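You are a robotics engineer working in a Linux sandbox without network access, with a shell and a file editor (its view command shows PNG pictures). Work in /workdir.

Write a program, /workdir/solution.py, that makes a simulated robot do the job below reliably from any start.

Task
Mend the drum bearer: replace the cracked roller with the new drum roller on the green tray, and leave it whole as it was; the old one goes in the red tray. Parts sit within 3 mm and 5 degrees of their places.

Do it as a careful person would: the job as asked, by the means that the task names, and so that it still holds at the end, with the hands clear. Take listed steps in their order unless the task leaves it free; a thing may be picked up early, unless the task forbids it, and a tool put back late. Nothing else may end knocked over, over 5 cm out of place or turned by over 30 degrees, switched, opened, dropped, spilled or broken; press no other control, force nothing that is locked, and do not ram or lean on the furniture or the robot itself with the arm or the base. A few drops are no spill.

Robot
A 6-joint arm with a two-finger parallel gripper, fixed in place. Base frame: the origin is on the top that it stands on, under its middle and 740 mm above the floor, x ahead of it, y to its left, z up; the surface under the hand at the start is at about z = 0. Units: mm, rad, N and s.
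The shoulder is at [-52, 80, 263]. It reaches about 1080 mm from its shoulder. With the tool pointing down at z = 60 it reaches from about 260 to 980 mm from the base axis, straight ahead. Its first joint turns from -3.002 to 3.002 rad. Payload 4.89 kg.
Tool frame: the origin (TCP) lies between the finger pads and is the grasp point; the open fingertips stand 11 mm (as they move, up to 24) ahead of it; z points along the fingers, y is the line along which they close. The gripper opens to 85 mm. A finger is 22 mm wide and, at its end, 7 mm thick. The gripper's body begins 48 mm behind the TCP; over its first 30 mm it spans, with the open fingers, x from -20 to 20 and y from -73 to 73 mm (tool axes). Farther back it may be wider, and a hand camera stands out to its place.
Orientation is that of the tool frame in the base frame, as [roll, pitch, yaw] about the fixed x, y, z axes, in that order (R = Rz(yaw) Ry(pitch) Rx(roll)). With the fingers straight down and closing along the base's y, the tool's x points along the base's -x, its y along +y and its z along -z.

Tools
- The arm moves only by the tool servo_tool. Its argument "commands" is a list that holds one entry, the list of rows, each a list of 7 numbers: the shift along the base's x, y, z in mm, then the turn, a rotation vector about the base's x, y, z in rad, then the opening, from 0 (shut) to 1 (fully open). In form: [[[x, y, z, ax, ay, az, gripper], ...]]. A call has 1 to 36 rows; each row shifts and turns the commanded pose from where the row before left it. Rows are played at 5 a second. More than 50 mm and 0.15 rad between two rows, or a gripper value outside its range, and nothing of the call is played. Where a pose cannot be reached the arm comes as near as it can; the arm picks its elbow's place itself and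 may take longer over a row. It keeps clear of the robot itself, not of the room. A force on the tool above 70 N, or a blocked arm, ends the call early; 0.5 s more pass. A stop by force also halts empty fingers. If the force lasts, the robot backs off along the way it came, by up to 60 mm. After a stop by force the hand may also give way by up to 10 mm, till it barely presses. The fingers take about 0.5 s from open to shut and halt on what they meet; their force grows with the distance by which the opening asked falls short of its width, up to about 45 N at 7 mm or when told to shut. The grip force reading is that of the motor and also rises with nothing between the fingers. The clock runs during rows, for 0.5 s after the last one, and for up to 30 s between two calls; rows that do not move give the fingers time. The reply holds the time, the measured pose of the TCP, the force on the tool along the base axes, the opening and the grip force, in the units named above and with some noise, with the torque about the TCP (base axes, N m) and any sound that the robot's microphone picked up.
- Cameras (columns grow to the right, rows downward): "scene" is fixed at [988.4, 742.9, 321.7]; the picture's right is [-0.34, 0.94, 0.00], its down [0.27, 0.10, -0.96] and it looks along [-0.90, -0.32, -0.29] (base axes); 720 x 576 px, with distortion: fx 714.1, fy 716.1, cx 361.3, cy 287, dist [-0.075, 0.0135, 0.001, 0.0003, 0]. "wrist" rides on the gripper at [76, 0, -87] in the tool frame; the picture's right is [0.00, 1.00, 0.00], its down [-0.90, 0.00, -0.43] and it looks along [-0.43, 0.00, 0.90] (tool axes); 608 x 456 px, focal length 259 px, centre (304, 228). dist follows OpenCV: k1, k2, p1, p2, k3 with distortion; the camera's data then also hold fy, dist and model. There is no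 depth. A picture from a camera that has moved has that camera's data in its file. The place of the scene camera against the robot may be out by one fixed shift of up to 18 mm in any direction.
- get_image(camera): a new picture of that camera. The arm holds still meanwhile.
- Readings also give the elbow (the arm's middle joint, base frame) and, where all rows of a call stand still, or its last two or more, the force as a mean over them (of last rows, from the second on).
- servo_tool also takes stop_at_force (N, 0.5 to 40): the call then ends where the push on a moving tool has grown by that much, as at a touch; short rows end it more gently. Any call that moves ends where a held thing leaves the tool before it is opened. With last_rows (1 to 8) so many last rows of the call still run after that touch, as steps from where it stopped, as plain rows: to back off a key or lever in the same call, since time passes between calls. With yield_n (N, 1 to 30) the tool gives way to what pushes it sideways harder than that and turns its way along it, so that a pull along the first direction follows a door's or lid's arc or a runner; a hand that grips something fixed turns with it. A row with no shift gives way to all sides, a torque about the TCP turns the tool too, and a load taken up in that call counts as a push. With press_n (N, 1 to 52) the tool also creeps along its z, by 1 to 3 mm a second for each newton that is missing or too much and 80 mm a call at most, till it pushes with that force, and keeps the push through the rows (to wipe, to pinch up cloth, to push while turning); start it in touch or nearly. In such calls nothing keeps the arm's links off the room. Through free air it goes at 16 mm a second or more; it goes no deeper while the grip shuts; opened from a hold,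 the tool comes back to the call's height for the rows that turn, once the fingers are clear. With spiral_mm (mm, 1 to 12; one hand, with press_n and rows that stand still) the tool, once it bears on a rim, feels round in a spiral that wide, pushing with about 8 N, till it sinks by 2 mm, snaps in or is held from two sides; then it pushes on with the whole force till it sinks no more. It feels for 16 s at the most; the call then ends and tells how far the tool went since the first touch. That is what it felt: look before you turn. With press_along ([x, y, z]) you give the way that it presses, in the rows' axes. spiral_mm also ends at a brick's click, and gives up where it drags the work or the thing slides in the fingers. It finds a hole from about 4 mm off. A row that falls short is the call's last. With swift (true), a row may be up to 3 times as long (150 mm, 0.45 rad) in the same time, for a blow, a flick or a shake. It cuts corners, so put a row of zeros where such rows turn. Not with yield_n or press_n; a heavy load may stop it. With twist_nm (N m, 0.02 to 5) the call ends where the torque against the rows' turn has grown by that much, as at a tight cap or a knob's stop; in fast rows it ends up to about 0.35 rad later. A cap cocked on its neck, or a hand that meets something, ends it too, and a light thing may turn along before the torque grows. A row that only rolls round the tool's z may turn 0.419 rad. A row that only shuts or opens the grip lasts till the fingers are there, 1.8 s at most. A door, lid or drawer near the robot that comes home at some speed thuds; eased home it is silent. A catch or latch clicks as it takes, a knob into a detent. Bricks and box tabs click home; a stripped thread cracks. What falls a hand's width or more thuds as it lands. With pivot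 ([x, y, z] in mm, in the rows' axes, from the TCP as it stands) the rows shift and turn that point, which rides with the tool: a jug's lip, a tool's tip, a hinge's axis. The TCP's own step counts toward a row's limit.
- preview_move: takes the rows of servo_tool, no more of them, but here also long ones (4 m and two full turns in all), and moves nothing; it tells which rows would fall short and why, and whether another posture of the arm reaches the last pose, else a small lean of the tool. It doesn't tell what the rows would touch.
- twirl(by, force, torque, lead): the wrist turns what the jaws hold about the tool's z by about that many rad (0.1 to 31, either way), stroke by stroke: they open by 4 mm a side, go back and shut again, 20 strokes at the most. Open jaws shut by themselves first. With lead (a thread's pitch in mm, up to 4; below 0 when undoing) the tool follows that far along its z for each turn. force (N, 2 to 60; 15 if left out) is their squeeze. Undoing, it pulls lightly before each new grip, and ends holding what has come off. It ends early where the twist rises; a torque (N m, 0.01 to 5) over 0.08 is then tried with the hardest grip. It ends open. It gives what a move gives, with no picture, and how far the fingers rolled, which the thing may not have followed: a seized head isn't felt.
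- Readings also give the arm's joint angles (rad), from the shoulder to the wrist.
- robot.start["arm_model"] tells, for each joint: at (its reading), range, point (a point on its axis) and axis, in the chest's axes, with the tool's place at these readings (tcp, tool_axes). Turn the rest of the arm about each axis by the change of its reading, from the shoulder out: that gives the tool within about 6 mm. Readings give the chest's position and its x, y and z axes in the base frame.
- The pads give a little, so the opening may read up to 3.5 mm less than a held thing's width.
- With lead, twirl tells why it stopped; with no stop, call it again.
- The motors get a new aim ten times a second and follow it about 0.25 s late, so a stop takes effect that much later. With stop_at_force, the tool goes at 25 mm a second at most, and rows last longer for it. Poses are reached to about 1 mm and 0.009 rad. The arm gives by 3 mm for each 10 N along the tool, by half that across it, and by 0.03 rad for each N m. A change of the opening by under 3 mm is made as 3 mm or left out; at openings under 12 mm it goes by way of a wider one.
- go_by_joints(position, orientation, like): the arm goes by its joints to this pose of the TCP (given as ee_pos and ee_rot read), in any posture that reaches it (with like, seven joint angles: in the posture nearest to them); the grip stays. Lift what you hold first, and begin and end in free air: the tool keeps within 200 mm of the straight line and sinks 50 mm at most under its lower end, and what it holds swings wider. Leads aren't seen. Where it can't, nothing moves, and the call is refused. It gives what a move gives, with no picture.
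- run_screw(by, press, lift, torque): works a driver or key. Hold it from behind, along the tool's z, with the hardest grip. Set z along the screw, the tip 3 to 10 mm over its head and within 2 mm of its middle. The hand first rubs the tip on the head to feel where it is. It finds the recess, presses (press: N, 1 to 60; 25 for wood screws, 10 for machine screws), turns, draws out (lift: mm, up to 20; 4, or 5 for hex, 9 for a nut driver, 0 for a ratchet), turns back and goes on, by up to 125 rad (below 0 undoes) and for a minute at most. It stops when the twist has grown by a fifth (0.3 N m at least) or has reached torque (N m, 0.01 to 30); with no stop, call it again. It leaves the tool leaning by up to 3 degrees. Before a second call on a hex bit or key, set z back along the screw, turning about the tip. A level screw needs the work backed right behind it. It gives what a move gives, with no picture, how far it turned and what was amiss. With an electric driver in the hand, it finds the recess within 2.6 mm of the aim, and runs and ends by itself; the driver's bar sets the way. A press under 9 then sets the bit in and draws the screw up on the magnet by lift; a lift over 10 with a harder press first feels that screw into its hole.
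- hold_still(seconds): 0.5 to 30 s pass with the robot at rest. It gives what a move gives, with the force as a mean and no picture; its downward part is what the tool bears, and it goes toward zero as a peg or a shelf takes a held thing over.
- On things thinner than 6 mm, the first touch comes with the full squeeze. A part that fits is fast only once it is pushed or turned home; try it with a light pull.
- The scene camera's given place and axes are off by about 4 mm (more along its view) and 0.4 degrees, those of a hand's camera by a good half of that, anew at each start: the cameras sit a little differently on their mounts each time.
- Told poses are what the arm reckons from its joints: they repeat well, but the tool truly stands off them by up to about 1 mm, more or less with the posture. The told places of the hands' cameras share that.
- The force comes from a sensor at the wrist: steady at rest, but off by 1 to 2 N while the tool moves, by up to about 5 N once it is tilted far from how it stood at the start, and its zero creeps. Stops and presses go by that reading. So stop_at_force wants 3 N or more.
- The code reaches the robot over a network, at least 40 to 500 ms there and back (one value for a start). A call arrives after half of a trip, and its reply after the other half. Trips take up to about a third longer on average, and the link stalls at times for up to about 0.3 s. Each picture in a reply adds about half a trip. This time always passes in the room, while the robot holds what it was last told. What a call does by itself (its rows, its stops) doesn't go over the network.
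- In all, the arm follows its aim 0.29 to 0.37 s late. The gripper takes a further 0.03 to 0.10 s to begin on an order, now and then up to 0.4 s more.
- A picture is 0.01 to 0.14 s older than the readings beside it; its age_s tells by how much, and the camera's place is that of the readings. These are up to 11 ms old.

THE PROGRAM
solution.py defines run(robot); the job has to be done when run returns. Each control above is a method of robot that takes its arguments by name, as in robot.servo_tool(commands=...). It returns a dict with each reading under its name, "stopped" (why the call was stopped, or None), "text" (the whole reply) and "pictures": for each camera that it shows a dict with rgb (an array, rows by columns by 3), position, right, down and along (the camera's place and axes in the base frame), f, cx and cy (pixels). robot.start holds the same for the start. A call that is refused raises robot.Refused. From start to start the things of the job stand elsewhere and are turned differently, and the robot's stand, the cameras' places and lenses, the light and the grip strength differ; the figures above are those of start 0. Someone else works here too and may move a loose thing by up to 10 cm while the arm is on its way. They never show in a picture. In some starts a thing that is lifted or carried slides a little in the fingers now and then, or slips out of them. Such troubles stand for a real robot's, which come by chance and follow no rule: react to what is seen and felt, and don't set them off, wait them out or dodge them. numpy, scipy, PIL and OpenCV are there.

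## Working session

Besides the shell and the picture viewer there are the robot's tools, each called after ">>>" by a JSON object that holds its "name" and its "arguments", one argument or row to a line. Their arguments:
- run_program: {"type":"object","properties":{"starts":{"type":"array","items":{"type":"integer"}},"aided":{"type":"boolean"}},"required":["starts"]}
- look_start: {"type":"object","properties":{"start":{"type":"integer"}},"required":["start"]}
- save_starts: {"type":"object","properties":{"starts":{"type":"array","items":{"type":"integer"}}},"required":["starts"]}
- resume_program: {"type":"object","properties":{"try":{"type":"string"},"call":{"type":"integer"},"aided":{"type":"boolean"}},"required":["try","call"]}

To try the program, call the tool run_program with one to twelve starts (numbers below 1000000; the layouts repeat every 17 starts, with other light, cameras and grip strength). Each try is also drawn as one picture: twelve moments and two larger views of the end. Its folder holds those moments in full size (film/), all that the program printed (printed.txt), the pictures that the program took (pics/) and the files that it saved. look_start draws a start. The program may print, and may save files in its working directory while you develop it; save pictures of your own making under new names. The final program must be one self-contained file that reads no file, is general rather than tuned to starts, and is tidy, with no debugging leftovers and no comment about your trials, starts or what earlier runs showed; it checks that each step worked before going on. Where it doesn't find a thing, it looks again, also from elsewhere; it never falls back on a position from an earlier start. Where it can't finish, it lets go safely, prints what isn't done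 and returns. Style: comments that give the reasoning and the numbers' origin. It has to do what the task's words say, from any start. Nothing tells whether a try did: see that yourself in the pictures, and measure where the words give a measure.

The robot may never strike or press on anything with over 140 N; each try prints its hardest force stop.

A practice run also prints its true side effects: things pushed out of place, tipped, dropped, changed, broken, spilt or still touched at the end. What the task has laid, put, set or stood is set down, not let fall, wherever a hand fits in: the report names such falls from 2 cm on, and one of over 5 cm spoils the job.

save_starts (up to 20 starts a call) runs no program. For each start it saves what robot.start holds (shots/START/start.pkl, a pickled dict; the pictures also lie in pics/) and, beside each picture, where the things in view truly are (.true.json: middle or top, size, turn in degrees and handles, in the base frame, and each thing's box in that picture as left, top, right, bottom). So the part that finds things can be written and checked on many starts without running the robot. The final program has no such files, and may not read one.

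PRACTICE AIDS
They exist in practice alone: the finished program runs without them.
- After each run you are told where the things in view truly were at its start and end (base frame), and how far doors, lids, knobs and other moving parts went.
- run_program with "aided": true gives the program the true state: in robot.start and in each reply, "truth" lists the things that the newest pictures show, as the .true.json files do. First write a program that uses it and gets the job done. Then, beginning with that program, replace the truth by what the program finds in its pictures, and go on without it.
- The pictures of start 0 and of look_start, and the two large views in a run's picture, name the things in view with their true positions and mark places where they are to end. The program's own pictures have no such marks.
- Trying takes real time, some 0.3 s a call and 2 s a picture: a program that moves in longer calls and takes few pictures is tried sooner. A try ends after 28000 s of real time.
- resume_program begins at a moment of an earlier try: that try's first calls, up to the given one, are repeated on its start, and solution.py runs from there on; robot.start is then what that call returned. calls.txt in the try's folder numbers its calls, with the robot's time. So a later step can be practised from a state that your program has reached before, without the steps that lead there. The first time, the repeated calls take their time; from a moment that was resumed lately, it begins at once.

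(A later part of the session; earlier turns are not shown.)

View /workdir/m59_64.png

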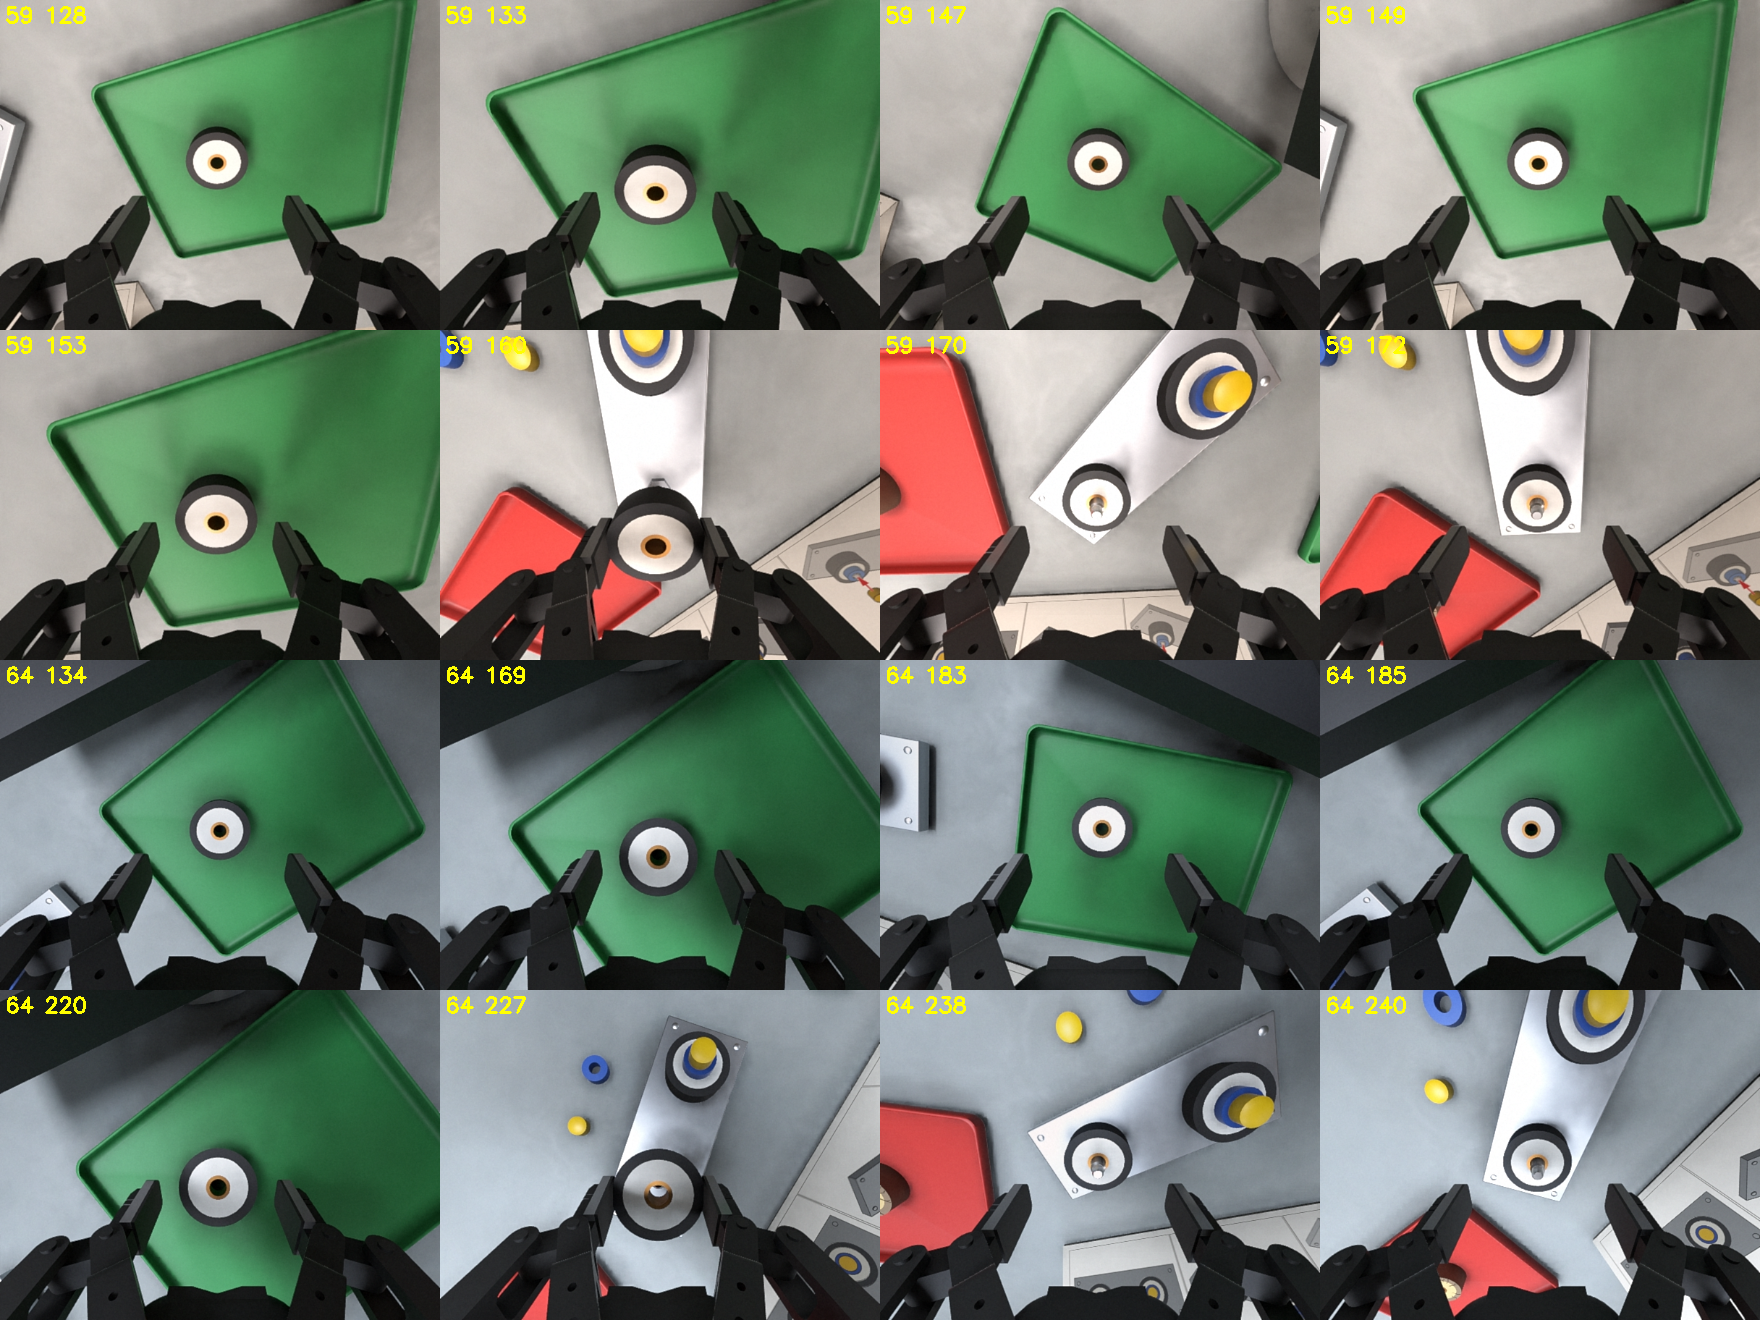

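View /workdir/runs/045_start64/film.png

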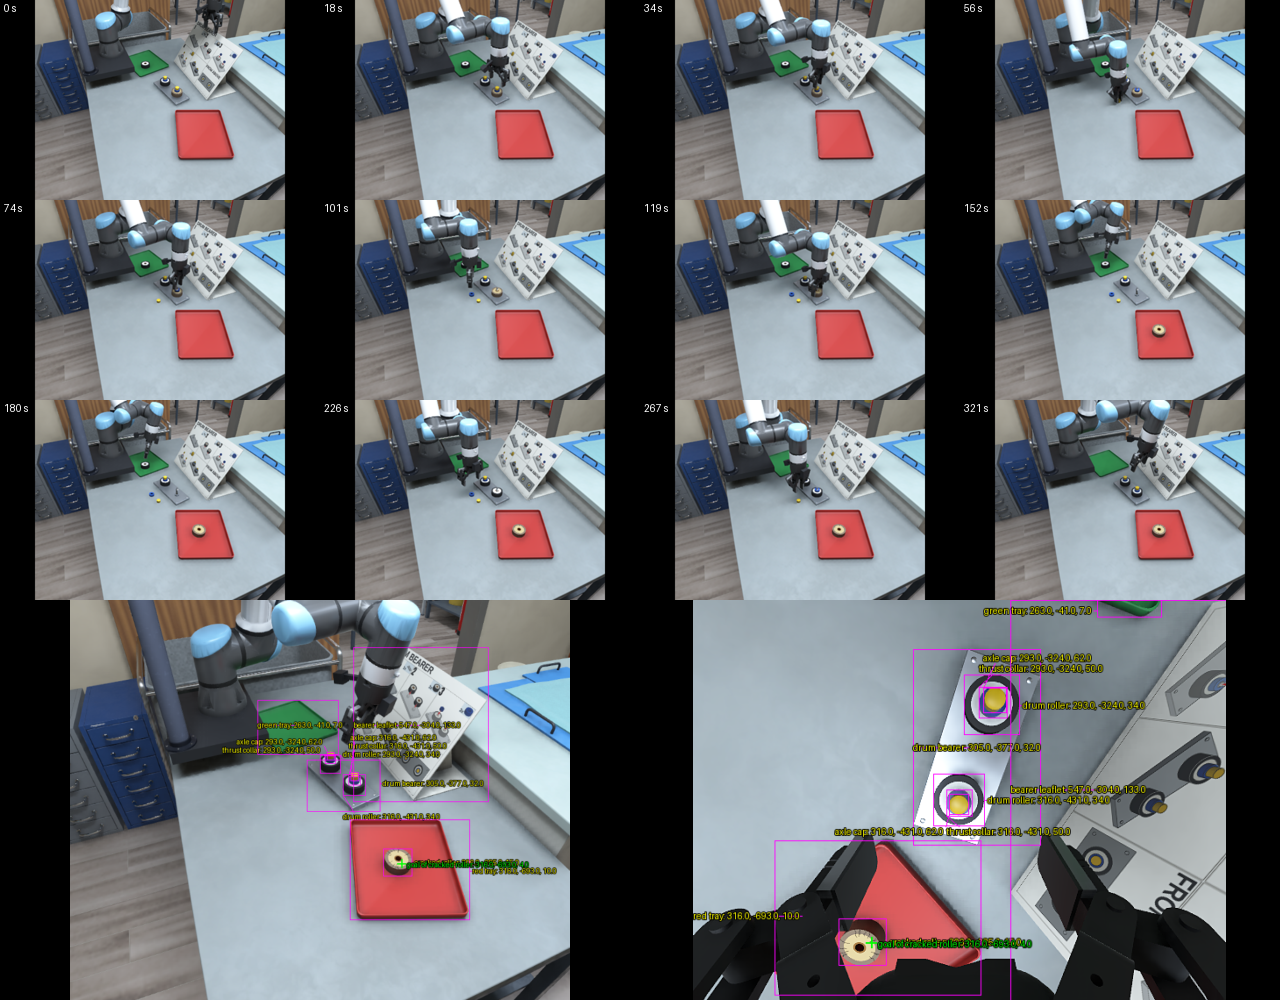

